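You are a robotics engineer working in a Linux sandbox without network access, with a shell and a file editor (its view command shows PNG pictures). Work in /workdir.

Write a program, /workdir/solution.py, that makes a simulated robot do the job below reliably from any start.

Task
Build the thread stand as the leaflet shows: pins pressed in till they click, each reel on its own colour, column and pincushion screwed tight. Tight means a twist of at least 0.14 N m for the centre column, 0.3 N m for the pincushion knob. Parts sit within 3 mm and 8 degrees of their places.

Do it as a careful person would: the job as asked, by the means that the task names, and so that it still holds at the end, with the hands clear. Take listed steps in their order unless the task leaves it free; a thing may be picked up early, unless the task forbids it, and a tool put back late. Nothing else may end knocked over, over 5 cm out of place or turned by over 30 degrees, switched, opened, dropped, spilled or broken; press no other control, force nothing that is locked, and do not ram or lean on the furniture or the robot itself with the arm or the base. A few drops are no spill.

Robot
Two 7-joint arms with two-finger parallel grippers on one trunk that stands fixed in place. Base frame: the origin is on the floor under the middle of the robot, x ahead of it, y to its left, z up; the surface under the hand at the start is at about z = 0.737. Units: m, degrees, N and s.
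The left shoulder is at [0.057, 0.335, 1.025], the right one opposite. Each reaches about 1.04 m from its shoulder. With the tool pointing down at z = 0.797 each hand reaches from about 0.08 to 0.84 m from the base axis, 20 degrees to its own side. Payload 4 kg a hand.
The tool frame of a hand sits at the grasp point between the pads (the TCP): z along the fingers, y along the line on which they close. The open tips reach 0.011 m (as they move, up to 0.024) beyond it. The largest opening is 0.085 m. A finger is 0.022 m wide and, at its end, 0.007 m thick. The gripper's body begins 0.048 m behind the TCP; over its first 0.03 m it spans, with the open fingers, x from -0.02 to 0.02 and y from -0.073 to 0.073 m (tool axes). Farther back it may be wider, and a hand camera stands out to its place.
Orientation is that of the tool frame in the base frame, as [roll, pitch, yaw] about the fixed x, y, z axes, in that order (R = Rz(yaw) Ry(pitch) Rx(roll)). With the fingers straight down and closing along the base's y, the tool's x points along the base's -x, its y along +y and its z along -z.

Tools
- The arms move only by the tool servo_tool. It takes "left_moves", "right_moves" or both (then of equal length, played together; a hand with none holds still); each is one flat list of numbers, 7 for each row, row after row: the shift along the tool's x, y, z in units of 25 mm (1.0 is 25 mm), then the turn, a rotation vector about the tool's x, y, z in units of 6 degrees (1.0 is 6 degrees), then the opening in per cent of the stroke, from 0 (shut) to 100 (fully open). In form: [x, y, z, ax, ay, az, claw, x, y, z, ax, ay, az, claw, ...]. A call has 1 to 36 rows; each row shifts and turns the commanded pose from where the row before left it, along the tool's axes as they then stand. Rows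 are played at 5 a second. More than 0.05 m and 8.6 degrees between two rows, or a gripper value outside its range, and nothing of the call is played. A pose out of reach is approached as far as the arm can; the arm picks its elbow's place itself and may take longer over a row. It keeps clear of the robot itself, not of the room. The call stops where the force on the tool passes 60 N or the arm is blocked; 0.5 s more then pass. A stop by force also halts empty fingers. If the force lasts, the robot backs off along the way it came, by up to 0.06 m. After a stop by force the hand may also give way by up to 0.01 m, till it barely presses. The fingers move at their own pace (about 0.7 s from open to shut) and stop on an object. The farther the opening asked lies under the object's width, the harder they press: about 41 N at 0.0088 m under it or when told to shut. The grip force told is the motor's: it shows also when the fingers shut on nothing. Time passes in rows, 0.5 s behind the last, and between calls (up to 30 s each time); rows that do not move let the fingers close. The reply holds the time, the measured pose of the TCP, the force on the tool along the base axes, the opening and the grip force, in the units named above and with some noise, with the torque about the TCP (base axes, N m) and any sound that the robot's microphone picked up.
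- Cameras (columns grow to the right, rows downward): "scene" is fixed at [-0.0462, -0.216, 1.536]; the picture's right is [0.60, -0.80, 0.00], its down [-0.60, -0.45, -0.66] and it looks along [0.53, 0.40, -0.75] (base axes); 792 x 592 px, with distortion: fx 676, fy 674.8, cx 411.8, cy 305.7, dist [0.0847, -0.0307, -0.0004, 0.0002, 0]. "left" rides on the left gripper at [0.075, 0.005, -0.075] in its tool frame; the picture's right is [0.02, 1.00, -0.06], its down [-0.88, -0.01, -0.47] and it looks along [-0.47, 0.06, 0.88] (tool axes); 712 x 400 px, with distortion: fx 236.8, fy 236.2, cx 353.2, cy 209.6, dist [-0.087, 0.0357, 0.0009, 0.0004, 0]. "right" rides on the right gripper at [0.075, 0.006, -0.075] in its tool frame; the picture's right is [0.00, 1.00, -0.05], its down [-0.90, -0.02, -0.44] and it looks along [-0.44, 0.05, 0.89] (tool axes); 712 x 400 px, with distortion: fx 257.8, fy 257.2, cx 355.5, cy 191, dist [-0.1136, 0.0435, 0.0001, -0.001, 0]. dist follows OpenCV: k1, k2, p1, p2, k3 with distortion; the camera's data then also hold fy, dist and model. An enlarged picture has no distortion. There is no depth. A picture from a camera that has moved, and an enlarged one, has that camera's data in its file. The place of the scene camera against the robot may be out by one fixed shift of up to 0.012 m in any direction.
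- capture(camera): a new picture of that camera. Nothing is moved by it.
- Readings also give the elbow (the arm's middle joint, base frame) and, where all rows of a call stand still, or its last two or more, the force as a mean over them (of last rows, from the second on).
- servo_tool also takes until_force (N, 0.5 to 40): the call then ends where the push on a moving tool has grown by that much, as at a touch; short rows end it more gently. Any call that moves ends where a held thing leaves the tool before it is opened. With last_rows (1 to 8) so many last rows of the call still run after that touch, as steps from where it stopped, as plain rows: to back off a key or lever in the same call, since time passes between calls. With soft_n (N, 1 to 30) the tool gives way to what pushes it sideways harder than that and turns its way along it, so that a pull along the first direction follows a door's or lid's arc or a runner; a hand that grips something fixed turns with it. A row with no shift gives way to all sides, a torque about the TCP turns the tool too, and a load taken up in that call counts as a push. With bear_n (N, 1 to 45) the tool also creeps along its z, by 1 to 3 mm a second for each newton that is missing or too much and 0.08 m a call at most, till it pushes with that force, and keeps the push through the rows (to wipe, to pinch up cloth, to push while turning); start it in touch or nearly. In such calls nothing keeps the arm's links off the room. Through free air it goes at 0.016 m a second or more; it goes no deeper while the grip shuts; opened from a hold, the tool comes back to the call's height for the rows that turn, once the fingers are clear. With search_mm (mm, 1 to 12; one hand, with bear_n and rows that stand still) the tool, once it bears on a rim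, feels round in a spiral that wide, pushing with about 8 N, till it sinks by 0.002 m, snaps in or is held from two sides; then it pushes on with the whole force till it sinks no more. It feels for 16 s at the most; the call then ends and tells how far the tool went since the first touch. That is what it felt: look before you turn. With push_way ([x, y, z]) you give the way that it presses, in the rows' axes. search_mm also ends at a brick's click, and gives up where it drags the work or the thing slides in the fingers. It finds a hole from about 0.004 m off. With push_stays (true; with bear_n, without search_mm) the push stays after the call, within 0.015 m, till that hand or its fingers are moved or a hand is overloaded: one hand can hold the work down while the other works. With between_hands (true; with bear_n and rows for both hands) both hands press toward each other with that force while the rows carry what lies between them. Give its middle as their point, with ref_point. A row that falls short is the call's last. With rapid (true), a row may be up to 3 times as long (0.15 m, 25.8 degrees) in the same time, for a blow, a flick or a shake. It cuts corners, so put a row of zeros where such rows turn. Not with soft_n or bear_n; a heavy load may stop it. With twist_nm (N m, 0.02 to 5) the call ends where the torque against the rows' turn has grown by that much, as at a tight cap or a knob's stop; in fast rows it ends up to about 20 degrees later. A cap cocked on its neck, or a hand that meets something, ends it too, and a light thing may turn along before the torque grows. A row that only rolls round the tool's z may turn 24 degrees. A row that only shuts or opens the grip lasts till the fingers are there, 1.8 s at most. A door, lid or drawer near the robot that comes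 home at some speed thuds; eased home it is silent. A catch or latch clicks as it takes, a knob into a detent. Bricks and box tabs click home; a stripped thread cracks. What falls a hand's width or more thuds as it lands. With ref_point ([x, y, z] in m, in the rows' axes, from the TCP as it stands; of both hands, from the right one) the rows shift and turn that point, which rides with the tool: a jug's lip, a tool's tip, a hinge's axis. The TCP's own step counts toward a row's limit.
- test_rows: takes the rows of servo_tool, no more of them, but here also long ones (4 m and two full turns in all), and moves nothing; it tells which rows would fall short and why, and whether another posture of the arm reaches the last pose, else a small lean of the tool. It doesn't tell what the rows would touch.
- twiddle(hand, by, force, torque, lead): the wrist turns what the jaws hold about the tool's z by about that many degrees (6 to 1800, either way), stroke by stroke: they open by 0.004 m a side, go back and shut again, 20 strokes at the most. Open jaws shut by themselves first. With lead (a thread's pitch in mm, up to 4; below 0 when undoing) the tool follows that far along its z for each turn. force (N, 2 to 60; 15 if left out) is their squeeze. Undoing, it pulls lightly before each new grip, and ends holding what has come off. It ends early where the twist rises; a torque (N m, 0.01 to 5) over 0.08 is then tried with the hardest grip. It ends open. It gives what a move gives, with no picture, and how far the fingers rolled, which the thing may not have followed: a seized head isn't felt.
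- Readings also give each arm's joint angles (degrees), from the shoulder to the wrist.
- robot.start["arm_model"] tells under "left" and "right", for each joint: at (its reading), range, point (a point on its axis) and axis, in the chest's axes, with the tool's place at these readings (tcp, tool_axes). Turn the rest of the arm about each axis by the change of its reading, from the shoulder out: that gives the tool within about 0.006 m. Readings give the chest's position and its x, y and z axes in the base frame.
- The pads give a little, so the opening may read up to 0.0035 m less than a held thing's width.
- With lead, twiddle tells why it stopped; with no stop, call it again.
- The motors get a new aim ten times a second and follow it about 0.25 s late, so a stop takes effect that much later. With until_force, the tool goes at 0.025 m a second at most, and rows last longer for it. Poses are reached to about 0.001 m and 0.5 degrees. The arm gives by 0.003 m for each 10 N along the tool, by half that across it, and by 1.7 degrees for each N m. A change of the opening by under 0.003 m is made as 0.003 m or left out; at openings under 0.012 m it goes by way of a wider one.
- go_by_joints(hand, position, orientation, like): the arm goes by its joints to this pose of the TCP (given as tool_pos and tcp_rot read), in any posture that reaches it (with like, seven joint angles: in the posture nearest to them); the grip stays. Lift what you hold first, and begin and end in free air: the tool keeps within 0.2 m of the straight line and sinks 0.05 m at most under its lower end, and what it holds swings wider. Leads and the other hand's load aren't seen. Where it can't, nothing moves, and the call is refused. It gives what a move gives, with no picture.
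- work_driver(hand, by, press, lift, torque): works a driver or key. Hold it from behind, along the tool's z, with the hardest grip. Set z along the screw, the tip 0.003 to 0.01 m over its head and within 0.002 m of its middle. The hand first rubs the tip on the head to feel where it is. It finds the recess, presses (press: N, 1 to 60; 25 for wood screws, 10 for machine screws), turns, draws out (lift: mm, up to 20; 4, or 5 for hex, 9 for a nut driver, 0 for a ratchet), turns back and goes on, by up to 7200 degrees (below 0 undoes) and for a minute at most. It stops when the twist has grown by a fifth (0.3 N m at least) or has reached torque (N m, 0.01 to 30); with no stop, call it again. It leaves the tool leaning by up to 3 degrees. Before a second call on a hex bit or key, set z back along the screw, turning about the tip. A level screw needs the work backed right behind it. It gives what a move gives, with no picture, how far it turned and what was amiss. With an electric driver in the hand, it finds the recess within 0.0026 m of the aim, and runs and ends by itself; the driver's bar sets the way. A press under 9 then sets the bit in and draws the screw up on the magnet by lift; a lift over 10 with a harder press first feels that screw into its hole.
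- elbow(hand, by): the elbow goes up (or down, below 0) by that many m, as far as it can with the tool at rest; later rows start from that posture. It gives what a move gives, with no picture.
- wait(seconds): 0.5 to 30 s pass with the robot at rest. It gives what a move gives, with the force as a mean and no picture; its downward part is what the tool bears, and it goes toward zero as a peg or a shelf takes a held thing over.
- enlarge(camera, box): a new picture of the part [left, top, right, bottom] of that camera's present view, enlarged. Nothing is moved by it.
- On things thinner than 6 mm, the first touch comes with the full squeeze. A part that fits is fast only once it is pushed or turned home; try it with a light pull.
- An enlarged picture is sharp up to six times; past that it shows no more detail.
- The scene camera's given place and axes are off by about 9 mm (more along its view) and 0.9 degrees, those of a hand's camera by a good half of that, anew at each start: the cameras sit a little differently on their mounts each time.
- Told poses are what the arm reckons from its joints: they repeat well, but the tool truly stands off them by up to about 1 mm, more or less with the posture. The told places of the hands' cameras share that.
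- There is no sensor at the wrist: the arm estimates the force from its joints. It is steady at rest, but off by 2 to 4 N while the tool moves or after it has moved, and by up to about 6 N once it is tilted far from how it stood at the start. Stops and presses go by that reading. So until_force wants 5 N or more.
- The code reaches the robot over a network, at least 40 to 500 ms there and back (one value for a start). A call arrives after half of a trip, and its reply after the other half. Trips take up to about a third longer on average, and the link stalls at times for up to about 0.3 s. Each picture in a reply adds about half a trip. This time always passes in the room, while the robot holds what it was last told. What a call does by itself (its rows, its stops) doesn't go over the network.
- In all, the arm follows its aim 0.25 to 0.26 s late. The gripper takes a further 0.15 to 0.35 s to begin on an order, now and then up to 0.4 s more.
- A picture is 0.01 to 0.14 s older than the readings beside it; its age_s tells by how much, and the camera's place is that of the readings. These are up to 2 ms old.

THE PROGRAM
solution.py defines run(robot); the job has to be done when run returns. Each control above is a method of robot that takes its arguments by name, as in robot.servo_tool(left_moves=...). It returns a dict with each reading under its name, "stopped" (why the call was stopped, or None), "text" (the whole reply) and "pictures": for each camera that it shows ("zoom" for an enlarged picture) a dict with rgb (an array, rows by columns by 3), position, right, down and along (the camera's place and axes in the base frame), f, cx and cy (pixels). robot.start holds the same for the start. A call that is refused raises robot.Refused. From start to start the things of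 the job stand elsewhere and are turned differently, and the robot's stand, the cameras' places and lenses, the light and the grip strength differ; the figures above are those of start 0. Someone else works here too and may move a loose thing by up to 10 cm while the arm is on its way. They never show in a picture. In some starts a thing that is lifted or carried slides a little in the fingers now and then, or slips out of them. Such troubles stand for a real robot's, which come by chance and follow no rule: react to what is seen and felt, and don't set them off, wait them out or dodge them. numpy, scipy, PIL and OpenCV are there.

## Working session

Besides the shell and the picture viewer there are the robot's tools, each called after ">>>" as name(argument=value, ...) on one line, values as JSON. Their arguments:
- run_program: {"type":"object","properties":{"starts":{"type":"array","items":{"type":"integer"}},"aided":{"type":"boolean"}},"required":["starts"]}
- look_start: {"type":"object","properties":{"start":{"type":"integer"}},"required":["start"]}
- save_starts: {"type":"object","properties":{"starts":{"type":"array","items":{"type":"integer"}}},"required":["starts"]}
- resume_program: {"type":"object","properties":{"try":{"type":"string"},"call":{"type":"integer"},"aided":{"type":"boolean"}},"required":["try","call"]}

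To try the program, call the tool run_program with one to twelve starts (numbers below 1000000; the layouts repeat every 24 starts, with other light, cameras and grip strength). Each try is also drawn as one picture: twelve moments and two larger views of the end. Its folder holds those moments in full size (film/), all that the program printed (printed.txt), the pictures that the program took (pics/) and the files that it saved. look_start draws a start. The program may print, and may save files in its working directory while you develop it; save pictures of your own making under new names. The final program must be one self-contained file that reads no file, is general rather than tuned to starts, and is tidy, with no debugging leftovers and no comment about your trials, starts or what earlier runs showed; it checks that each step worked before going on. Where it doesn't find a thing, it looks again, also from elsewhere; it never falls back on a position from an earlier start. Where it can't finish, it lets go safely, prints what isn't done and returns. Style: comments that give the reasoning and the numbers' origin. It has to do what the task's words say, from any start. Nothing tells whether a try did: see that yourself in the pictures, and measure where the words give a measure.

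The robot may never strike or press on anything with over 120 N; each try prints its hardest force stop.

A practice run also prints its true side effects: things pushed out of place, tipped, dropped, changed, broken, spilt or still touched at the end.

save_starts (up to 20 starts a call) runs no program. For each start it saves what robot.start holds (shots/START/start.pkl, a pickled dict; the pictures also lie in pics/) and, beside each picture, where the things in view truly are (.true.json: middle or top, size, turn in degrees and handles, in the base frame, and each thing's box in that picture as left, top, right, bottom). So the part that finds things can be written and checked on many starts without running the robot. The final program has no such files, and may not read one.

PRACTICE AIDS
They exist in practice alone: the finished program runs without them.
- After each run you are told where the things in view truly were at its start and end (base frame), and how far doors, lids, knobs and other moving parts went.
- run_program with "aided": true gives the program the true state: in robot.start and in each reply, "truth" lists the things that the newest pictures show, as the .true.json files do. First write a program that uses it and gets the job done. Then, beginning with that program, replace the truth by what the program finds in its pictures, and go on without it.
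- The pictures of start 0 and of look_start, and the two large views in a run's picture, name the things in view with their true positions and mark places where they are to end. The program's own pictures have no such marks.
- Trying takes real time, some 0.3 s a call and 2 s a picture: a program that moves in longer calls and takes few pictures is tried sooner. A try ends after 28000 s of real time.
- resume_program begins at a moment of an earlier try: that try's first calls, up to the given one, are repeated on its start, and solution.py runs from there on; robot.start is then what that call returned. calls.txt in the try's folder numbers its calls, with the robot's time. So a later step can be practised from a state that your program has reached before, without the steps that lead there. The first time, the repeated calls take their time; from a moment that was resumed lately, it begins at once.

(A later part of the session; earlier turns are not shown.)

>>> run_program(starts=[8,13,15,22], aided=true)

```text
start 8: the program ran to its end; ended at 1881 s after 1034 calls; force stops 0; side effects: none; picture: runs/019_start8/film.png
truly, at the start (base frame, m): thread stand base middle [0.59, 0.058, 0.767], turned -111.0 degrees; red cotton reel middle [0.385, 0.186, 0.762], turned -145.0 degrees; orange cotton reel middle [0.459, 0.24, 0.771], turned 40.0 degrees; yellow cotton reel middle [0.654, 0.568, 0.762], turned 98.0 degrees; green cotton reel middle [0.511, 0.294, 0.771], turned 67.0 degrees; blue cotton reel middle [0.611, 0.356, 0.771], turned -75.0 degrees; purple cotton reel middle [0.418, 0.333, 0.762], turned 49.0 degrees; wound bobbin middle [0.418, 0.014, 0.755], turned -169.0 degrees; wound bobbin middle [0.343, -0.251, 0.755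], turned 65.0 degrees; wound bobbin middle [0.385, 0.056, 0.755], turned -78.0 degrees; wound bobbin middle [0.343, -0.285, 0.755], turned -113.0 degrees; wound bobbin middle [0.473, -0.011, 0.755], turned 98.0 degrees; bobbin tier middle [0.523, -0.275, 0.763], turned -29.0 degrees; spool pin middle [0.698, 0.24, 0.779], turned -38.0 degrees; spool pin middle [0.681, 0.268, 0.779], turned 61.0 degrees; spool pin middle [0.718, 0.313, 0.779], turned 29.0 degrees
truly, at the end (base frame, m): thread stand base middle [0.591, 0.058, 0.767], turned -111.0 degrees; red cotton reel middle [0.534, 0.08, 0.793], turned -154.0 degrees; orange cotton reel middle [0.543, 0.02, 0.793], turned 40.0 degrees; yellow cotton reel middle [0.6, -0.002, 0.793], turned 98.0 degrees; green cotton reel middle [0.647, 0.036, 0.793], turned 66.0 degrees; blue cotton reel middle [0.638, 0.095, 0.793], turned -74.0 degrees; purple cotton reel middle [0.582, 0.118, 0.793], turned 49.0 degrees; wound bobbin middle [0.625, 0.064, 0.866], turned -158.0 degrees; wound bobbin middle [0.56, 0.073, 0.866], turned -67.0 degrees; wound bobbin middle [0.596, 0.092, 0.866], turned 82.0 degrees; bobbin tier middle [0.591, 0.058, 0.866], turned -44.0 degrees; spool pin middle [0.647, 0.035, 0.79], turned -39.0 degrees; spool pin middle [0.6, -0.002, 0.79], turned 59.0 degrees; spool pin middle [0.535, 0.08, 0.79], turned 0.0 degrees; spool pin middle [0.544, 0.02, 0.79], turned 44.0 degrees; centre column middle [0.591, 0.058, 0.831], turned 10.0 degrees
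Not finished: the base is not to be seen. Still to be fitted: 1 x pincushion
real 3045 cpu 116

start 13: the program ran to its end; ended at 2068 s after 1151 calls; force stops 0; side effects: none; picture: runs/019_start13/film.png
truly, at the start (base frame, m): thread stand base middle [0.525, 0.182, 0.767], turned -124.0 degrees; red cotton reel middle [0.396, 0.428, 0.771], turned 120.0 degrees; orange cotton reel middle [0.508, 0.413, 0.771], turned -148.0 degrees; yellow cotton reel middle [0.39, 0.275, 0.771], turned 173.0 degrees; green cotton reel middle [0.573, 0.614, 0.762], turned 34.0 degrees; blue cotton reel middle [0.591, 0.541, 0.771], turned -83.0 degrees; purple cotton reel middle [0.511, 0.552, 0.771], turned -19.0 degrees; wound bobbin middle [0.347, -0.246, 0.755], turned 151.0 degrees; wound bobbin middle [0.397, -0.079, 0.755], turned 176.0 degrees; wound bobbin middle [0.448, 0.028, 0.755], turned 107.0 degrees; wound bobbin middle [0.343, 0.166, 0.755], turned 93.0 degrees; wound bobbin middle [0.342, 0.114, 0.755], turned -159.0 degrees; bobbin tier middle [0.577, -0.188, 0.763], turned 6.0 degrees; spool pin middle [0.632, 0.269, 0.78], turned -90.0 degrees; spool pin middle [0.642, 0.336, 0.78], turned 137.0 degrees; spool pin middle [0.625, 0.382, 0.78], turned -85.0 degrees
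truly, at the end (base frame, m): thread stand base middle [0.526, 0.182, 0.767], turned -124.0 degrees; red cotton reel middle [0.475, 0.217, 0.794], turned 113.0 degrees; orange cotton reel middle [0.47, 0.156, 0.794], turned -154.0 degrees; yellow cotton reel middle [0.522, 0.12, 0.794], turned 167.0 degrees; green cotton reel middle [0.578, 0.147, 0.794], turned 38.0 degrees; blue cotton reel middle [0.582, 0.209, 0.794], turned -87.0 degrees; purple cotton reel middle [0.531, 0.244, 0.794], turned -23.0 degrees; wound bobbin middle [0.537, 0.217, 0.869], turned 142.0 degrees; wound bobbin middle [0.562, 0.183, 0.869], turned -171.0 degrees; wound bobbin middle [0.538, 0.149, 0.869], turned 115.0 degrees; wound bobbin middle [0.497, 0.203, 0.869], turned 103.0 degrees; wound bobbin middle [0.498, 0.161, 0.869], turned -153.0 degrees; bobbin tier middle [0.526, 0.183, 0.869], turned 19.0 degrees; spool pin middle [0.47, 0.155, 0.791], turned -141.0 degrees; spool pin middle [0.577, 0.147, 0.791], turned 131.0 degrees; spool pin middle [0.475, 0.217, 0.791], turned -90.0 degrees
Not finished: the base is not to be seen. Still to be fitted: 1 x pincushion
real 3149 cpu 141

start 15: the program ran to its end; ended at 1312 s after 586 calls; force stops 0; side effects: none; picture: runs/019_start15/film.png
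truly, at the start (base frame, m): thread stand base middle [0.532, 0.171, 0.757], turned -92.0 degrees; red cotton reel middle [0.523, 0.565, 0.76], turned 89.0 degrees; orange cotton reel middle [0.508, 0.635, 0.752], turned -154.0 degrees; yellow cotton reel middle [0.374, 0.436, 0.76], turned -4.0 degrees; green cotton reel middle [0.517, 0.32, 0.76], turned -146.0 degrees; blue cotton reel middle [0.408, 0.531, 0.76], turned 23.0 degrees; purple cotton reel middle [0.373, 0.359, 0.76], turned -86.0 degrees; wound bobbin middle [0.473, -0.234, 0.745], turned 33.0 degrees; wound bobbin middle [0.326, 0.12, 0.745], turned 109.0 degrees; wound bobbin middle [0.294, 0.073, 0.74], turned -107.0 degrees; wound bobbin middle [0.347, 0.285, 0.745], turned -52.0 degrees; wound bobbin middle [0.271, -0.077, 0.74], turned -103.0 degrees; bobbin tier middle [0.615, -0.202, 0.753], turned 92.0 degrees; spool pin middle [0.613, 0.328, 0.769], turned 96.0 degrees; spool pin middle [0.619, 0.366, 0.769], turned -94.0 degrees; spool pin middle [0.624, 0.404, 0.769], turned 33.0 degrees
truly, at the end (base frame, m): thread stand base middle [0.533, 0.171, 0.757], turned -92.0 degrees; red cotton reel middle [0.523, 0.565, 0.76], turned 89.0 degrees; orange cotton reel middle [0.508, 0.635, 0.752], turned -154.0 degrees; yellow cotton reel middle [0.374, 0.436, 0.76], turned -4.0 degrees; green cotton reel middle [0.518, 0.32, 0.76], turned -146.0 degrees; blue cotton reel middle [0.409, 0.531, 0.76], turned 23.0 degrees; purple cotton reel middle [0.373, 0.359, 0.76], turned -86.0 degrees; wound bobbin middle [0.473, -0.234, 0.745], turned 33.0 degrees; wound bobbin middle [0.326, 0.12, 0.745], turned 109.0 degrees; wound bobbin middle [0.294, 0.073, 0.74], turned -107.0 degrees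; wound bobbin middle [0.348, 0.285, 0.745], turned -52.0 degrees; wound bobbin middle [0.271, -0.077, 0.74], turned -103.0 degrees; bobbin tier middle [0.615, -0.202, 0.753], turned 92.0 degrees; spool pin middle [0.472, 0.173, 0.783], turned 51.0 degrees; spool pin middle [0.619, 0.366, 0.769], turned -94.0 degrees; spool pin middle [0.624, 0.404, 0.769], turned 33.0 degrees
Not finished: the pin is not where it was. Still to be fitted: 5 x pin, 6 x reel, 1 x tier, 5 x bobbin, 1 x pincushion
real 2042 cpu 656

start 22: the program ran to its end; ended at 1203 s after 607 calls; force stops 0; side effects: none; picture: runs/019_start22/film.png
truly, at the start (base frame, m): thread stand base middle [0.558, 0.137, 0.771], turned -41.0 degrees; red cotton reel middle [0.515, 0.355, 0.775], turned 154.0 degrees; orange cotton reel middle [0.598, 0.45, 0.775], turned 98.0 degrees; yellow cotton reel middle [0.505, 0.404, 0.775], turned 37.0 degrees; green cotton reel middle [0.458, 0.357, 0.775], turned 154.0 degrees; blue cotton reel middle [0.59, 0.622, 0.759], turned -179.0 degrees; purple cotton reel middle [0.654, 0.507, 0.775], turned -49.0 degrees; wound bobbin middle [0.351, 0.101, 0.755], turned -79.0 degrees; wound bobbin middle [0.457, -0.323, 0.751], turned -147.0 degrees; wound bobbin middle [0.342, -0.005, 0.759], turned -4.0 degrees; wound bobbin middle [0.518, -0.148, 0.759], turned 44.0 degrees; wound bobbin middle [0.396, 0.0, 0.759], turned 80.0 degrees; bobbin tier middle [0.562, -0.244, 0.767], turned 158.0 degrees; spool pin middle [0.669, 0.304, 0.783], turned 131.0 degrees; spool pin middle [0.675, 0.341, 0.783], turned -135.0 degrees; spool pin middle [0.653, 0.387, 0.783], turned -63.0 degrees
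truly, at the end (base frame, m): thread stand base middle [0.558, 0.137, 0.771], turned -45.0 degrees; red cotton reel middle [0.515, 0.355, 0.775], turned 154.0 degrees; orange cotton reel middle [0.598, 0.45, 0.775], turned 98.0 degrees; yellow cotton reel middle [0.505, 0.404, 0.775], turned 37.0 degrees; green cotton reel middle [0.458, 0.357, 0.775], turned 154.0 degrees; blue cotton reel middle [0.59, 0.622, 0.759], turned -179.0 degrees; purple cotton reel middle [0.654, 0.507, 0.775], turned -49.0 degrees; wound bobbin middle [0.351, 0.101, 0.755], turned -81.0 degrees; wound bobbin middle [0.457, -0.323, 0.751], turned -147.0 degrees; wound bobbin middle [0.343, -0.005, 0.759], turned -4.0 degrees; wound bobbin middle [0.518, -0.148, 0.759], turned 44.0 degrees; wound bobbin middle [0.396, 0.0, 0.759], turned 80.0 degrees; bobbin tier middle [0.562, -0.244, 0.767], turned 158.0 degrees; spool pin middle [0.573, 0.077, 0.795], turned 136.0 degrees; spool pin middle [0.617, 0.12, 0.795], turned -129.0 degrees; spool pin middle [0.514, 0.093, 0.795], turned -58.0 degrees
Not finished: the pin is not where it was. Still to be fitted: 1 x pin, 6 x reel, 1 x tier, 5 x bobbin, 1 x pincushion
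real 2116 cpu 744
```

```bash
cd /workdir && wc -l src/*.py && cat src/a_head.py src/b_hand.py src/c_arm.py
```

```text
   70 src/a_head.py
   40 src/b_hand.py
  146 src/c_arm.py
  146 src/d_view.py
  241 src/e_parts.py
   67 src/f_mat.py
  202 src/g_bench.py
  472 src/h_job.py
   18 src/z_log.py
 1402 total
"""Builds the thread stand: column, pins, reels, bobbin tier, bobbins, pincushion.

The hand cameras are first calibrated on the base's coloured rings and on the
finger pads. Every part is then found by fitting the outline of its model to
the pictures, looked at again from close by before it is taken, and measured
once more in the fingers, in the same picture as its seat. Heights, forces and
sounds tell whether it went home, and a last look confirms it.

Lengths are in metres and angles in degrees unless a name says otherwise.
"""
import itertools
from collections import Counter, namedtuple
from contextlib import suppress

import cv2
import numpy as np
from scipy.ndimage import maximum_filter
from scipy.optimize import least_squares, linear_sum_assignment
from scipy.spatial.transform import Rotation

MM = 0.001
UP = np.array([0.0, 0.0, 1.0])


class Failure(Exception):
    """A step did not work; the message says why."""


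def unit(v):
    return v / np.maximum(np.linalg.norm(v, axis=-1, keepdims=True), 1e-12)


def heading(angle):
    """The level unit vector at that bearing."""
    a = np.radians(angle)
    return np.stack([np.cos(a), np.sin(a), 0 * a], -1)


def spokes(count):
    return heading(np.linspace(0, 360, int(count), endpoint=False))


def square(reach):
    """Level shifts by up to `reach` each way, a mm apart."""
    ticks = np.arange(-reach, reach + MM / 2, MM)
    return np.array(list(itertools.product(ticks, ticks, [0])))


def bearing(v):
    return np.degrees(np.arctan2(v[1], v[0]))


def wrap(angle, period=360.0):
    return (angle + period / 2) % period - period / 2


def apart(a, b):
    """The level distance between two points."""
    return float(np.hypot(a[0] - b[0], a[1] - b[1]))


def at_height(p, z):
    return np.array([p[0], p[1], z])


def tool_axes(yaw, pitch=0.0, lean=0.0):
    """Fingers down, camera side toward `yaw`; a positive pitch raises the camera side."""
    return Rotation.from_euler("ZXY", [yaw, lean, -pitch], degrees=True).as_matrix() * [1, -1, -1]


# ---------------------------------------------------------------- the hand's bulk

WIDEST = 0.085


def tip_reach(gap):
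    """How far the tips reach past the TCP. They swing on 57.5 mm links: 11 mm open, 24 shut."""
    return np.sqrt(0.0575 ** 2 - (gap / 2 - 0.0057) ** 2) - 0.033


def finger_boxes(gap):
    """Pad, finger and links of both sides, each as (low, high) corners in the tool frame."""
    side, tip = gap / 2 / MM, tip_reach(gap) / MM
    one = np.array([[(-11, side, tip - 38), (11, side + 8, tip)],
                    [(-14, side + 6, tip - 45), (14, side + 14, tip - 10)],
                    [(-20, side, -50), (20, side + 33, tip - 37)]]) * MM
    return np.concatenate([one, np.sort(one * [1, -1, 1], axis=1)])


BODY_BOXES = np.array([[(-20, -73, -78), (20, 73, -48)],        # knuckles
                       [(-38, -73, -140), (38, 73, -70)],       # palm
                       [(40, -30, -130), (108, 30, -60)],       # camera
                       [(-75, -50, -190), (75, 50, -140)],      # flange
                       [(-55, -55, -360), (55, 55, -190)]]) * MM  # wrist


def corners(boxes):
    return np.array([list(itertools.product(*box.T)) for box in boxes])


def box_distance(points, boxes):
    """The least distance from any point to any box; below 0 inside."""
    least = np.inf
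    for low, high in boxes:
        out = np.maximum(low - points, points - high)
        gaps = np.linalg.norm(np.maximum(out, 0), axis=1) + np.minimum(out.max(1), 0)
        least = min(least, gaps.min(initial=np.inf))
    return least


# ---------------------------------------------------------------- the arms

class Arm:
    """One arm with its camera. Rows are relative, so the commanded pose is tracked as `aim`."""

    GIVE = 0.0003       # m for each N along the tool

    def __init__(self, robot, side):
        self.robot, self.side = robot, side
        self.outward = 1 if side == "left" else -1
        self.heard = ""
        self.read(robot.start)
        model = robot.start["arm_model"][side]
        joints = np.array(model["point"])
        self.shoulder = joints[1] + robot.start["chest position"]
        self.upper, self.fore, self.hand = np.linalg.norm(
            np.diff([joints[1], joints[3], joints[5], model["tcp"]], axis=0), axis=1)
        self.roll_sense = np.sign(model["axis"][6][2])
        self.aim, self.aim_axes, self.opening = self.position, self.axes, WIDEST
        self.lens = robot.start["pictures"][side]
        self.mount = (self.lens["position"] - self.position) @ self.axes
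        self.mount_axes = self.axes.T @ camera_axes(self.lens)
        self.mount_error = np.zeros(6)
        self.gripped = self.load = None     # the part in the tool's frame: as it was taken, and as it is now

    def read(self, reply):
        def reading(name):
            return np.array(reply[f"{self.side}_{name}"], float)

        self.position, self.force, self.torque = map(reading, ("tool_pos", "wrist_force", "torque"))
        self.axes = Rotation.from_euler("xyz", reading("tcp_rot"), degrees=True).as_matrix()
        self.gap, self.joints = float(reading("finger_gap")), reading("joint angles")
        self.elbow = reading("elbow")
        self.stopped = reply["stopped"] or ""
        self.heard += str(reply.get("heard") or "")

    def call(self, tool, **arguments):
        try:
            reply = getattr(self.robot, tool)(**arguments)
        except self.robot.Refused as refusal:
            self.follow(1.0)
            raise Failure(f"{tool} was refused: {refusal}") from None
        self.read(reply)
        return reply

    @property
    def held(self):
        return self.load.carried(0, np.eye(3), self.position, self.axes)

    def hold(self, part):
        self.load = part.carried(self.position, self.axes, 0, np.eye(3))

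    def reaches(self, position, yaw, pitch=0.0):
        """Whether the pose lies well within the joints' ranges, with the elbow up."""
        axes = tool_axes(yaw, pitch)
        to_wrist = position - self.hand * axes[:, 2] - self.shoulder
        span = np.linalg.norm(to_wrist)
        if not 0.257 < span < self.upper + self.fore - 0.025:   # the elbow folds to 0.245 m
            return False
        hinge = unit(np.cross(UP, to_wrist))
        at_wrist = np.arccos((span ** 2 + self.fore ** 2 - self.upper ** 2) / (2 * span * self.fore))
        forearm = Rotation.from_rotvec(hinge * at_wrist).apply(to_wrist / span) @ axes
        return forearm[2] > np.cos(np.radians(105)) and abs(bearing(forearm)) < 162

    def unwound(self, yaw, position, roll=0.0):
        """That yaw among its equals at which the last joint stands nearest to `roll`."""
        middle = bearing(position - self.shoulder) + self.roll_sense * roll
        return middle + wrap(yaw - middle)

    def attitude(self):
        """Yaw, pitch and sideways lean of the aim."""
        yaw, lean, pitch = Rotation.from_matrix(self.aim_axes * [1, -1, -1]).as_euler("ZXY", degrees=True)
        return np.array([self.unwound(yaw, self.aim, self.joints[6]), -pitch, lean])

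    def play(self, poses, **options):
        """Sends the poses as rows, at the present opening. True if nothing stopped them."""
        for first in range(0, len(poses), 36):
            rows = []
            for position, axes in poses[first:first + 36]:
                turn = Rotation.from_matrix(self.aim_axes.T @ axes).as_rotvec(degrees=True)
                rows += [*((position - self.aim) @ self.aim_axes / 0.025), *(turn / 6), 100 * self.opening / WIDEST]
                self.aim, self.aim_axes = position, axes
            self.call("servo_tool", **{f"{self.side}_moves": [float(x) for x in rows]}, **options)
            if self.stopped:
                self.follow(1.0)
                break
        if self.load and (self.gap < self.load.width / 3 or "left the tool" in self.stopped):
            name, self.load = self.load.name, None
            raise Failure(f"the {name} slipped out of the fingers")
        return not self.stopped

    def follow(self, share):
        """Draws the aim toward the measured pose; the next move then makes up the difference."""
        turn = Rotation.from_matrix(self.aim_axes.T @ self.axes).as_rotvec()
        self.aim = self.aim + share * (self.position - self.aim)
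        self.aim_axes = self.aim_axes @ Rotation.from_rotvec(share * turn).as_matrix()

    def go(self, position, yaw=None, pitch=None, stride=0.04, **options):
        """Moves in a straight line, by `stride` a row at most. True if nothing stopped it."""
        start, before = self.aim, self.attitude()
        after = np.array([before[0] if yaw is None else self.unwound(yaw, position),
                          before[1] if pitch is None else pitch, 0.0])
        rows = max(np.linalg.norm(position - start) / stride, np.linalg.norm(after - before) / 8.3)
        # Half steps at both ends spare a held part the jerk; the last row stands still.
        steps = np.r_[0.5, np.ones(int(rows)), 0.5, 0.0]
        poses = [(start + t * (position - start), tool_axes(*(before + t * (after - before))))
                 for t in np.cumsum(steps) / steps.sum()]
        if not self.play(poses, **options):
            return False
        # Moves land with a steady bias of some tenths of a mm and as much scatter: average it.
        self.follow(0.5 if np.linalg.norm(self.position - self.aim) < 1.5 * MM else 1.0)
        return True

    def move(self, position, yaw=None, pitch=None, stride=0.04):
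        """A move through free air."""
        if not self.go(position, yaw, pitch, stride):
            raise Failure(self.stopped)

    def untangle(self):
        """Close by the shoulder, joints 1 and 3 wind up against each other; this unwinds them."""
        if max(abs(self.joints[[0, 2, 4]])) > 95 or self.elbow[2] < self.shoulder[2] + 0.1:
            self.move(self.aim + 0.1 * UP)     # go_by_joints may sink by 0.05 m
            roll = self.roll_sense * (self.attitude()[0] - bearing(self.aim - self.shoulder))
            self.call("go_by_joints", hand=self.side, position=self.position.tolist(),
                      orientation=Rotation.from_matrix(self.axes).as_euler("xyz", degrees=True).tolist(),
                      like=[0, 25, 0, 90, 0, 65, float(roll)])
            self.follow(1.0)

    def open_to(self, gap):
        self.opening = float(np.clip(gap, 0, WIDEST))
        self.play([(self.aim, self.aim_axes)] * 2)

    def look(self, point, radius):
        """An enlarged picture that shows `radius` round the point, as far as the camera sees it."""
        lens = self.lens
        ray = ((point - self.position) @ self.axes - self.mount) @ self.mount_axes
        flat = ray[:2] / ray[2]
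        distortion = np.polyval([*lens["dist"][1::-1], 1], min(flat @ flat, 2.0))
        middle = [lens["cx"], lens["cy"]] + lens["f"] * flat * distortion
        size = np.array(lens["rgb"].shape[1::-1])
        half = size * np.clip(lens["f"] * radius / ray[2] / size[1], 1 / 12, 1 / 2)
        middle = np.clip(middle, half, size - half)
        box = [int(round(x)) for x in (*(middle - half), *(middle + half))]
        return View(self, self.robot.enlarge(camera=self.side, box=box)["pictures"]["zoom"])
```

```bash
cd /workdir && cat src/d_view.py src/e_parts.py
```

```text
# ---------------------------------------------------------------- pictures

def camera_axes(picture):
    return Rotation.from_matrix(np.stack([picture[k] for k in ("right", "down", "along")], 1)).as_matrix()


def sample(image, pixels):
    """The image at these (column, row) places, a 2-D array of them; 0 outside."""
    return cv2.remap(image, np.ascontiguousarray(pixels, np.float32), None, cv2.INTER_LINEAR)


def table_grid(z, step):
    """Points at height z over all that the arms can reach of the table."""
    x, y = np.meshgrid(np.arange(0.1, 0.92, step), np.arange(-0.8, 0.9, step), indexing="ij")
    return np.stack([x, y, np.full_like(x, z)], -1)


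class View:
    """An enlarged picture of a hand's camera, which is a plain pinhole picture."""

    def __init__(self, arm, picture):
        self.arm, self.tcp, self.tool, self.gap = arm, arm.position, arm.axes, arm.gap
        self.rgb = np.ascontiguousarray(picture["rgb"], np.uint8)
        self.smooth = cv2.GaussianBlur(np.float32(self.rgb), (0, 0), 0.8)
        self.f = picture["f"]
        self.centre = np.array([picture["cx"], picture["cy"]]) - 0.5    # counted from pixel middles
        self.told_eye, self.told_axes = np.array(picture["position"]), camera_axes(picture)
        self.correct()

    def pose(self, error):
        """The camera's place and axes if its mount is off by `error` (mm and degrees)."""
        return (self.told_eye + self.told_axes @ error[:3] * MM,
                self.told_axes @ Rotation.from_rotvec(error[3:], degrees=True).as_matrix())

    def correct(self):
        """Takes on the arm's calibration and marks the pixels that the fingers leave free."""
        self.eye, self.axes = self.pose(self.arm.mount_error)
        self.fields = {}
        self.free = np.pad(np.ones(np.subtract(self.rgb.shape[:2], 8), np.uint8), 4)
        for box in corners(finger_boxes(self.gap)):
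            hull = cv2.convexHull(self.project(self.tcp + box @ self.tool.T).astype(np.int32))
            cv2.fillConvexPoly(self.free, hull, 0)

    def project(self, points):
        rays = (points - self.eye) @ self.axes
        return rays[..., :2] / np.maximum(rays[..., 2:], 1e-3) * self.f + self.centre

    def shows(self, points):
        return sample(self.free, self.project(points)[None])[0] > 0

    def pixel_size(self, point):
        return float((point - self.eye) @ self.axes[:, 2] / self.f)

    def plan(self, grid):
        """The picture laid out on a grid of points, and which of them it shows."""
        pixels = self.project(grid)
        return sample(self.rgb, pixels), sample(self.free, pixels)

    def edge_field(self, width):
        """Which way the edges run, as cosine and sine of twice their angle, and where it is free.

        An edge counts by how it stands out from its surroundings: the faint one of a grey
        bobbin on the grey mat counts in full, the table's grain hardly.
        """
        if width not in self.fields:
            image = cv2.GaussianBlur(np.float32(self.rgb), (0, 0), 0.7 * width) * width
            dx, dy = cv2.Sobel(image, -1, 1, 0) / 8, cv2.Sobel(image, -1, 0, 1) / 8
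            xx, yy, xy = (cv2.GaussianBlur(p.sum(2), (0, 0), width) for p in (dx * dx, dy * dy, dx * dy))
            grain = cv2.medianBlur(np.uint8(np.minimum(8 * np.sqrt(xx + yy), 255)), 51) / 8
            strength = np.float32(self.free / (xx + yy + 3 + 2 * grain ** 2))
            self.fields[width] = np.dstack([(yy - xx) * strength, -2 * xy * strength, self.free])
        return self.fields[width]

    def edge_offsets(self, points, across, reach):
        """How far `across` from each point the likeliest edge lies, and whether there is one."""
        if len(points) == 0:
            return np.zeros(0), np.zeros(0, bool)
        pitch = self.pixel_size(points.mean(0)) / 2
        ticks = pitch * np.arange(-int(reach / pitch) - 2, int(reach / pitch) + 3)
        lines = sample(self.smooth, self.project(points[:, None] + across[:, None] * ticks[:, None]))
        slope = np.linalg.norm(lines[:, 2:] - lines[:, :-2], axis=2)
        before, peak, after, ticks = slope[:, :-2], slope[:, 1:-1], slope[:, 2:], ticks[2:-2]
        merit = peak * ((peak > before) & (peak >= after)) * np.exp(-(ticks / reach) ** 2)
        best = np.arange(len(points)), merit.argmax(1)
        summit = 0.5 * (before - after)[best] / np.minimum((before - 2 * peak + after)[best], -1e-6)
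        return ticks[best[1]] + summit * pitch, (merit[best] > 2) & self.shows(points)


def common_marks(views, z):
    """Marks (wood grain, holes, corners) found in two views: both views' numbers and rays."""
    grid = table_grid(z, MM)
    plans = []
    for view in views:
        # Laid out on the table, all views show a mark the same way up and the same size.
        rgb, shown = view.plan(grid)
        grey = cv2.cvtColor(rgb, cv2.COLOR_RGB2GRAY).astype(np.float32)
        grey -= cv2.GaussianBlur(grey, (0, 0), 15)
        grey /= np.sqrt(cv2.GaussianBlur(grey ** 2, (0, 0), 15)) + 4
        shown &= np.linalg.norm(grid - view.eye, axis=-1) < 1.6 * (view.eye[2] - z)
        plans.append((np.uint8(np.clip(128 + 50 * grey, 0, 255)), cv2.erode(shown, np.ones((41, 41)))))
    pairs, rays = [], []
    for i, j in itertools.combinations(range(len(views)), 2):
        (first, first_shown), (second, second_shown) = plans[i], plans[j]
        here = cv2.goodFeaturesToTrack(first, 60, 0.02, 10, mask=first_shown & second_shown, blockSize=7)
        if here is None:
            continue
        there, found, _ = cv2.calcOpticalFlowPyrLK(first, second, here, None, winSize=(15, 15), maxLevel=2)
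        back = cv2.calcOpticalFlowPyrLK(second, first, there, None, winSize=(15, 15), maxLevel=2)[0]
        sure = (found[:, 0] > 0) & (np.linalg.norm(back - here, axis=2)[:, 0] < 0.3)
        for a, b in zip(here[sure, 0], there[sure, 0]):
            patches = cv2.getRectSubPix(first, (15, 15), a), cv2.getRectSubPix(second, (15, 15), b)
            if cv2.matchTemplate(*patches, cv2.TM_CCOEFF_NORMED)[0, 0] > 0.88:
                pairs.append((i, j))
                rays.append([unit(grid[0, 0] + np.r_[cell[::-1], 0] * MM - view.eye) @ view.axes
                             for view, cell in ((views[i], a), (views[j], b))])
    return np.array(pairs), np.array(rays)


def calibrate(arm, views, z):
    """Finds the error of the camera's mount: with the right one, the two rays to a mark meet.

    Returns the marks' places.
    """
    pairs, rays = common_marks(views, z)
    if len(pairs) < 40:
        raise Failure(f"the {arm.side} camera sees too little to be calibrated")

    def meeting(error):
        eyes, axes = (np.array(x)[pairs] for x in zip(*(view.pose(error) for view in views)))
        a, b = np.einsum("nkij,nkj->kni", axes, rays)
        across, between = np.cross(a, b), eyes[:, 1] - eyes[:, 0]
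        depth = (np.cross(between, b) * across).sum(1) / (across ** 2).sum(1)
        return (between * unit(across)).sum(1) / MM, eyes[:, 0] + a * depth[:, None]

    error = arm.mount_error
    for slack in (8.0, 3.0, 1.0, 0.3):
        error = least_squares(lambda e: meeting(e)[0], error, loss="cauchy", f_scale=slack).x
    miss, marks = meeting(error)
    if np.median(abs(miss)) > 1.0:
        raise Failure(f"the {arm.side} camera's pictures do not agree with each other")
    arm.mount_error = error
    for view in views:
        view.correct()
    return marks[abs(miss) < 0.6]


# ---------------------------------------------------------------- the parts and their outlines

COLOURS = ("red", "orange", "yellow", "green", "blue", "purple")    # the rings, anticlockwise
HOLES = 64 * heading(60 * np.arange(6))[:, :2]
PEGS = 37 * heading(72 * np.arange(5))[:, :2]


class Shape:
    """A kind of part, in mm as measured from close pictures. A set differs by one common scale.

    drums: cylinders (radius, bottom, top[, x, y]); marks: circles (radius, height[, x, y]);
    dome: a flattened ball (radius, bottom, top);
    period: the turn after which it looks the same, if its turn shows at all;
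    tips, waist: over its foot, where the finger tips end and where the pads bear;
    mouth: how far over its seat it first meets the hole, pin or stud;
    rest: how far over its seat it stops at most, once it has found the way on;
    sure: the support from which an outline is taken for this part.
    """

    def __init__(self, name, drums, marks=(), dome=None, period=0, reversible=False,
                 tips=0, waist=0, mouth=0, rest=3, sure=0.4):
        self.name, self.period, self.sure, self.reversible = name, period, sure, reversible
        self.tips, self.waist, self.mouth, self.rest = tips * MM, waist * MM, mouth * MM, rest * MM
        self.drums = np.array([(*drum, 0, 0)[:5] for drum in drums]) * MM
        self.marks = np.array([(*mark, 0, 0)[:4] for mark in marks]).reshape(-1, 4) * MM
        self.radius, self.height = self.drums[:, 0].max(), max([*self.drums[:, 2], *self.marks[:, 1]])
        # Rows of `rims`: a point, the way outward there, and -1 on a bottom rim, 1 on a top rim.
        circles = [(r, z, x, y, end) for r, *ends, x, y in self.drums for z, end in zip(ends, (-1, 1))]
        self.rims = np.array([[*([x, y, z] + r * out), *out, end]
                              for r, z, x, y, end in circles + [(*mark, 0) for mark in self.marks]
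                              for out in spokes(np.sqrt(r / MM) * 7)])
        skin = []
        for r, bottom, top, x, y in self.drums:
            skin += [[x, y, z] + r * spokes(6 + r / MM) for z in np.arange(top, bottom, -0.007)]
            skin += [[x, y, top] + inner * spokes(6 + inner / MM) for inner in np.arange(0, r, 0.008)]
        self.dome = None
        if dome:
            r, bottom, top = np.array(dome) * MM
            self.dome = UP * (top + bottom) / 2, np.array([r, r, (top - bottom) / 2])
            skin += [self.dome[0] + self.dome[1] * unit(spokes(20) + slope * UP) for slope in (0, 0.5, 1.2, 4)]
        self.skin = np.vstack(skin)


DISC = Shape("disc", [(90, 3, 20.8)])
BASE = Shape("base", [(90, 3, 20.8), (3.7, 24, 35.2)],
             [(r, 24, *hole) for hole in HOLES for r in (10.86, 21)], period=60)
COLUMN = Shape("column", [(12.8, 0.9, 13), (12.6, 22, 70), (12.8, 78.8, 84.7), (3.6, 85, 122.7)],
               tips=60, waist=64, mouth=12, rest=7.5, sure=0.42)
PIN = Shape("pin", [(3.0, 1.1, 61)], tips=35, waist=45, mouth=12, rest=7.5, sure=0.3, reversible=True)
REEL = Shape("reel", [(15, 0.5, 2.5), (14.3, 2.7, 41), (15, 41, 43.5)], [(3.7, 0), (3.7, 44)],
             tips=20, waist=31, mouth=50, sure=0.55, reversible=True)
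TIER = Shape("tier", [(49.8, 1, 7.6), (16.9, 8, 27.8), *[(2.5, 8, 22, *peg) for peg in PEGS]], [(4.55, 27.9)],
             period=72, tips=15, waist=22, mouth=39, sure=0.35)
BOBBIN = Shape("bobbin", [(10.45, 0.4, 0.8), (9.8, 0.8, 10.5), (10.3, 10.9, 11.3)], [(3.17, 0), (3.17, 11.35)],
               tips=2.2, waist=8, mouth=14.5, sure=0.42, reversible=True)
CUSHION = Shape("pincushion", [(21.9, 0.8, 13.3), (13, 17, 33)], [(21.2, 14.3), (6.3, 38.9)], dome=(22.3, 9, 39.1),
                tips=4, waist=12, mouth=11, rest=12, sure=0.5)


class Part:
    """A shape at a place: `foot` is the middle of its underside, axes[:, 2] its axis."""

    def __init__(self, shape, foot, scale, axes=np.eye(3), colour=None):
        self.shape, self.foot, self.scale, self.axes = shape, np.array(foot, float), scale, axes
        self.colour, self.name = colour, f"{colour or ''} {shape.name}".strip()
        self.radius, self.height = shape.radius * scale, shape.height * scale
        self.axis, self.turn = axes[:, 2], bearing(axes[:, 0])
        self.middle = self.foot + self.axis * self.height / 2
        self.tilt = np.degrees(np.arccos(np.clip(self.axis[2], -1, 1)))

    @property
    def width(self):
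        """Its width where the pads bear."""
        return 2 * self.scale * max(r for r, _, top, *_ in self.shape.drums if top > self.shape.waist)

    @property
    def skin(self):
        return self.place(self.shape.skin)

    def place(self, local):
        return self.foot + self.scale * np.asarray(local) @ self.axes.T

    def local(self, points):
        return (points - self.foot) @ self.axes / self.scale

    def moved(self, shift=0.0, turn=(0, 0, 0), grow=0.0):
        """The part shifted, and turned about its foot by a rotation vector in radians."""
        axes = Rotation.from_rotvec(turn).as_matrix() @ self.axes
        return Part(self.shape, self.foot + shift, self.scale * (1 + grow), axes, self.colour)

    def carried(self, origin, axes, new_origin, new_axes):
        """The part after riding along with a frame."""
        turn = new_axes @ axes.T
        return Part(self.shape, new_origin + turn @ (self.foot - origin), self.scale, turn @ self.axes, self.colour)

    def reversed(self):
        """The same body, with its other end taken for the foot."""
        return Part(self.shape, 2 * self.middle - self.foot, self.scale, self.axes * [1, -1, -1], self.colour)

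    def overlaps(self, other):
        """Whether the other part's core runs through this one."""
        core = self.local(other.place(np.outer([0.3, 0.5, 0.7], UP) * other.shape.height))[:, None]
        drums = self.shape.drums
        beside = np.linalg.norm(core[..., :2] - drums[:, 3:], axis=-1) - drums[:, 0]
        beyond = np.maximum(drums[:, 1] - core[..., 2], core[..., 2] - drums[:, 2])
        return ((beside < 0.7 * other.radius) & (beyond < 0.5 * min(other.radius, other.height / 2))).any()

    def hides(self, points, eye):
        """Which of the points lie behind this part, seen from the eye."""
        drums = self.shape.drums
        start = self.local(points)[:, None]
        way = self.local(eye) - start + 1e-9
        aside = start[..., :2] - drums[:, 3:]
        ends = np.sort([(drums[:, k] - start[..., 2]) / way[..., 2] for k in (1, 2)], axis=0)
        nearest = -(aside * way[..., :2]).sum(-1) / (way[..., :2] ** 2).sum(-1)
        nearest = np.clip(nearest, np.maximum(ends[0], 0), ends[1])
        passes = np.linalg.norm(aside + nearest[..., None] * way[..., :2], axis=-1)
        hidden = ((ends[1] > 1e-3) & (passes < drums[:, 0] - 0.1 * MM)).any(1)
        if self.shape.dome:
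            centre, radii = self.shape.dome
            start, way = (start[:, 0] - centre) / radii, unit(way[:, 0] / radii)
            hidden |= np.linalg.norm(start - way * np.minimum((start * way).sum(1), 0)[:, None], axis=1) < 0.99
        return hidden

    def outline(self, eye, others=()):
        """Points on the edges that the eye sees, and the edges' directions there."""
        rims, seen_from = self.shape.rims, self.local(eye)
        # A rim is outline where only one of the two faces that meet in it is turned to the eye.
        sight = seen_from - rims[:, :3]
        rims = rims[(sight * rims[:, 3:6]).sum(1) * sight[:, 2] * rims[:, 6] <= 0]
        points, ways = [rims[:, :3]], [rims[:, [4, 3, 5]] * [-1, 1, 0]]
        for r, bottom, top, x, y in self.shape.drums:
            away = apart(seen_from, (x, y))
            if away > r:
                # A flank gets the more points, the less it is foreshortened.
                count = int((top - bottom) / 0.0025 * away / np.linalg.norm(seen_from - top * UP))
                heights = np.linspace(bottom, top, count + 2)[1:-1, None] * UP
                for side in (-1, 1):
                    out = heading(bearing(seen_from[:2] - (x, y)) + side * np.degrees(np.arccos(r / away)))
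                    points.append([x, y, 0] + r * out + heights)
                    ways.append(np.tile(UP, (count, 1)))
        if self.shape.dome:     # stretched to a unit ball, it shows a circle
            centre, radii = self.shape.dome
            sight = (seen_from - centre) / radii
            ring = Rotation.align_vectors([sight], [UP])[0].apply(spokes(32))
            points.append(centre + radii * (sight / (sight @ sight) + ring * np.sqrt(abs(1 - 1 / (sight @ sight)))))
            ways.append(unit(radii * np.cross(sight, ring)))
        points, ways = self.place(np.vstack(points)), np.vstack(ways) @ self.axes.T
        seen = ~np.any([part.hides(points, eye) for part in (self, *others)], axis=0)
        return points[seen], ways[seen]


def support(part, views, shifts=np.zeros((1, 3)), blur=MM, others=()):
    """How well the views show the part's outline after each of the shifts: 0 by chance, 1 at best."""
    total, weight = np.zeros((2, len(shifts)))
    for view in views:
        points, ways = part.outline(view.eye, others)
        if len(points) == 0:
            continue
        along = view.project(points + 1e-4 * ways) - view.project(points)
        angle = 2 * np.arctan2(along[:, 1], along[:, 0])
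        field = view.edge_field(max(1, round(blur / view.pixel_size(part.middle))))
        found = sample(field, view.project(points + shifts[:, None]))
        total += (found[..., 0] @ np.cos(angle) + found[..., 1] @ np.sin(angle)) / len(points)
        weight += found[..., 2].mean(1)
    return total / np.maximum(weight, min(2.5, 0.4 * len(views)))


def nudge(part, views, shifts, others=()):
    """The part after that shift which gives it the most support."""
    return part.moved(shifts[support(part, views, shifts, others=others).argmax()])


def fit(part, views, reach, free, others=(), frame=np.eye(3)):
    """The part moved so that its outline lies on the views' edges, which are within `reach`.

    `free` tells how far it may well be off: by three shifts (mm) and three turns (degrees)
    in the axes of `frame`, and in size (per cent).
    """
    spread = np.array(free) * ([MM] * 3 + [np.pi / 180] * 3 + [0.01])
    state, fitted = np.zeros(7), part
    for window in reach * np.array([1, 1, 0.7, 0.5, 0.35, 0.25, 0.15, 0, 0]):
        rows, misses, noises = [], [], []
        for view in views:
            points, ways = fitted.outline(view.eye, others)
            across = unit(np.cross(ways, points - view.eye))
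            near = max(window, 2.5 * view.pixel_size(fitted.middle), 0.6 * MM)
            miss, found = view.edge_offsets(points, across, near)
            lever = points - fitted.foot
            rows.append(np.c_[across @ frame, np.cross(lever, across) @ frame, (lever * across).sum(1)][found])
            misses.append(miss[found])
            noises.append(np.full(found.sum(), near / 4))
        rows, misses, noises = np.vstack(rows) * spread, np.hstack(misses), np.hstack(noises)
        step = np.zeros(7)
        for _ in range(4):      # least squares with Cauchy weights against stray edges
            weights = 1 / (noises ** 2 + (misses - rows @ step) ** 2)
            step = np.linalg.solve(rows.T * weights @ rows + np.eye(7), rows.T * weights @ misses - state)
        state += step
        change = state * spread
        fitted = part.moved(frame @ change[:3], frame @ change[3:6], change[6])
    return fitted


def scan(poses, views, grid, least):
    """Tries each pose, given over the origin, at each point of the grid. Returns the hits, best first."""
    tile, step = 20, apart(grid[0, 0], grid[0, 1])
    scores = np.zeros((len(poses), *grid.shape[:2]), np.float32)
    for i, j in itertools.product(*(range(0, n, tile) for n in grid.shape[:2])):
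        # Within a tile the part is seen from much the same side, so one outline serves.
        cells = grid[i:i + tile, j:j + tile]
        centre = cells.mean((0, 1))
        near = nearest_views(views, centre + poses[0].middle)
        for k, pose in enumerate(poses if near else []):
            found = support(pose.moved(centre), near, cells.reshape(-1, 3) - centre, step / 2.5)
            scores[k, i:i + tile, j:j + tile] = found.reshape(cells.shape[:2])
    best = scores.max(0)
    peaks = np.argwhere((best == maximum_filter(best, 5)) & (best > least))
    peaks = sorted(peaks, key=lambda peak: -best[tuple(peak)])
    return [poses[scores[:, i, j].argmax()].moved(grid[i, j]) for i, j in peaks]


def nearest_views(views, point):
    """The nearest views that show the point or its surroundings."""
    around = point + 0.02 * heading(np.arange(0, 360, 90))
    showing = [view for view in views if view.shows(around).any()]
    return sorted(showing, key=lambda view: np.linalg.norm(view.eye - point))[:8]


def settle(part, views, reach, free, others=()):
    """Fits a roughly placed part, its turn included. Returns it with its support."""
    if not views:
        return part, 0.0
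    part = fit(part, views, reach, free, others)
    if part.shape.period:
        half = part.shape.period // 2
        turns = [part.moved(turn=part.axis * np.radians(angle)) for angle in range(-half, half, 3)]
        part = max(turns, key=lambda turned: support(turned, views, others=others)[0])
        part = fit(part, views, reach, free, others)
    return part, support(part, views, blur=0.5 * MM, others=others)[0]
```

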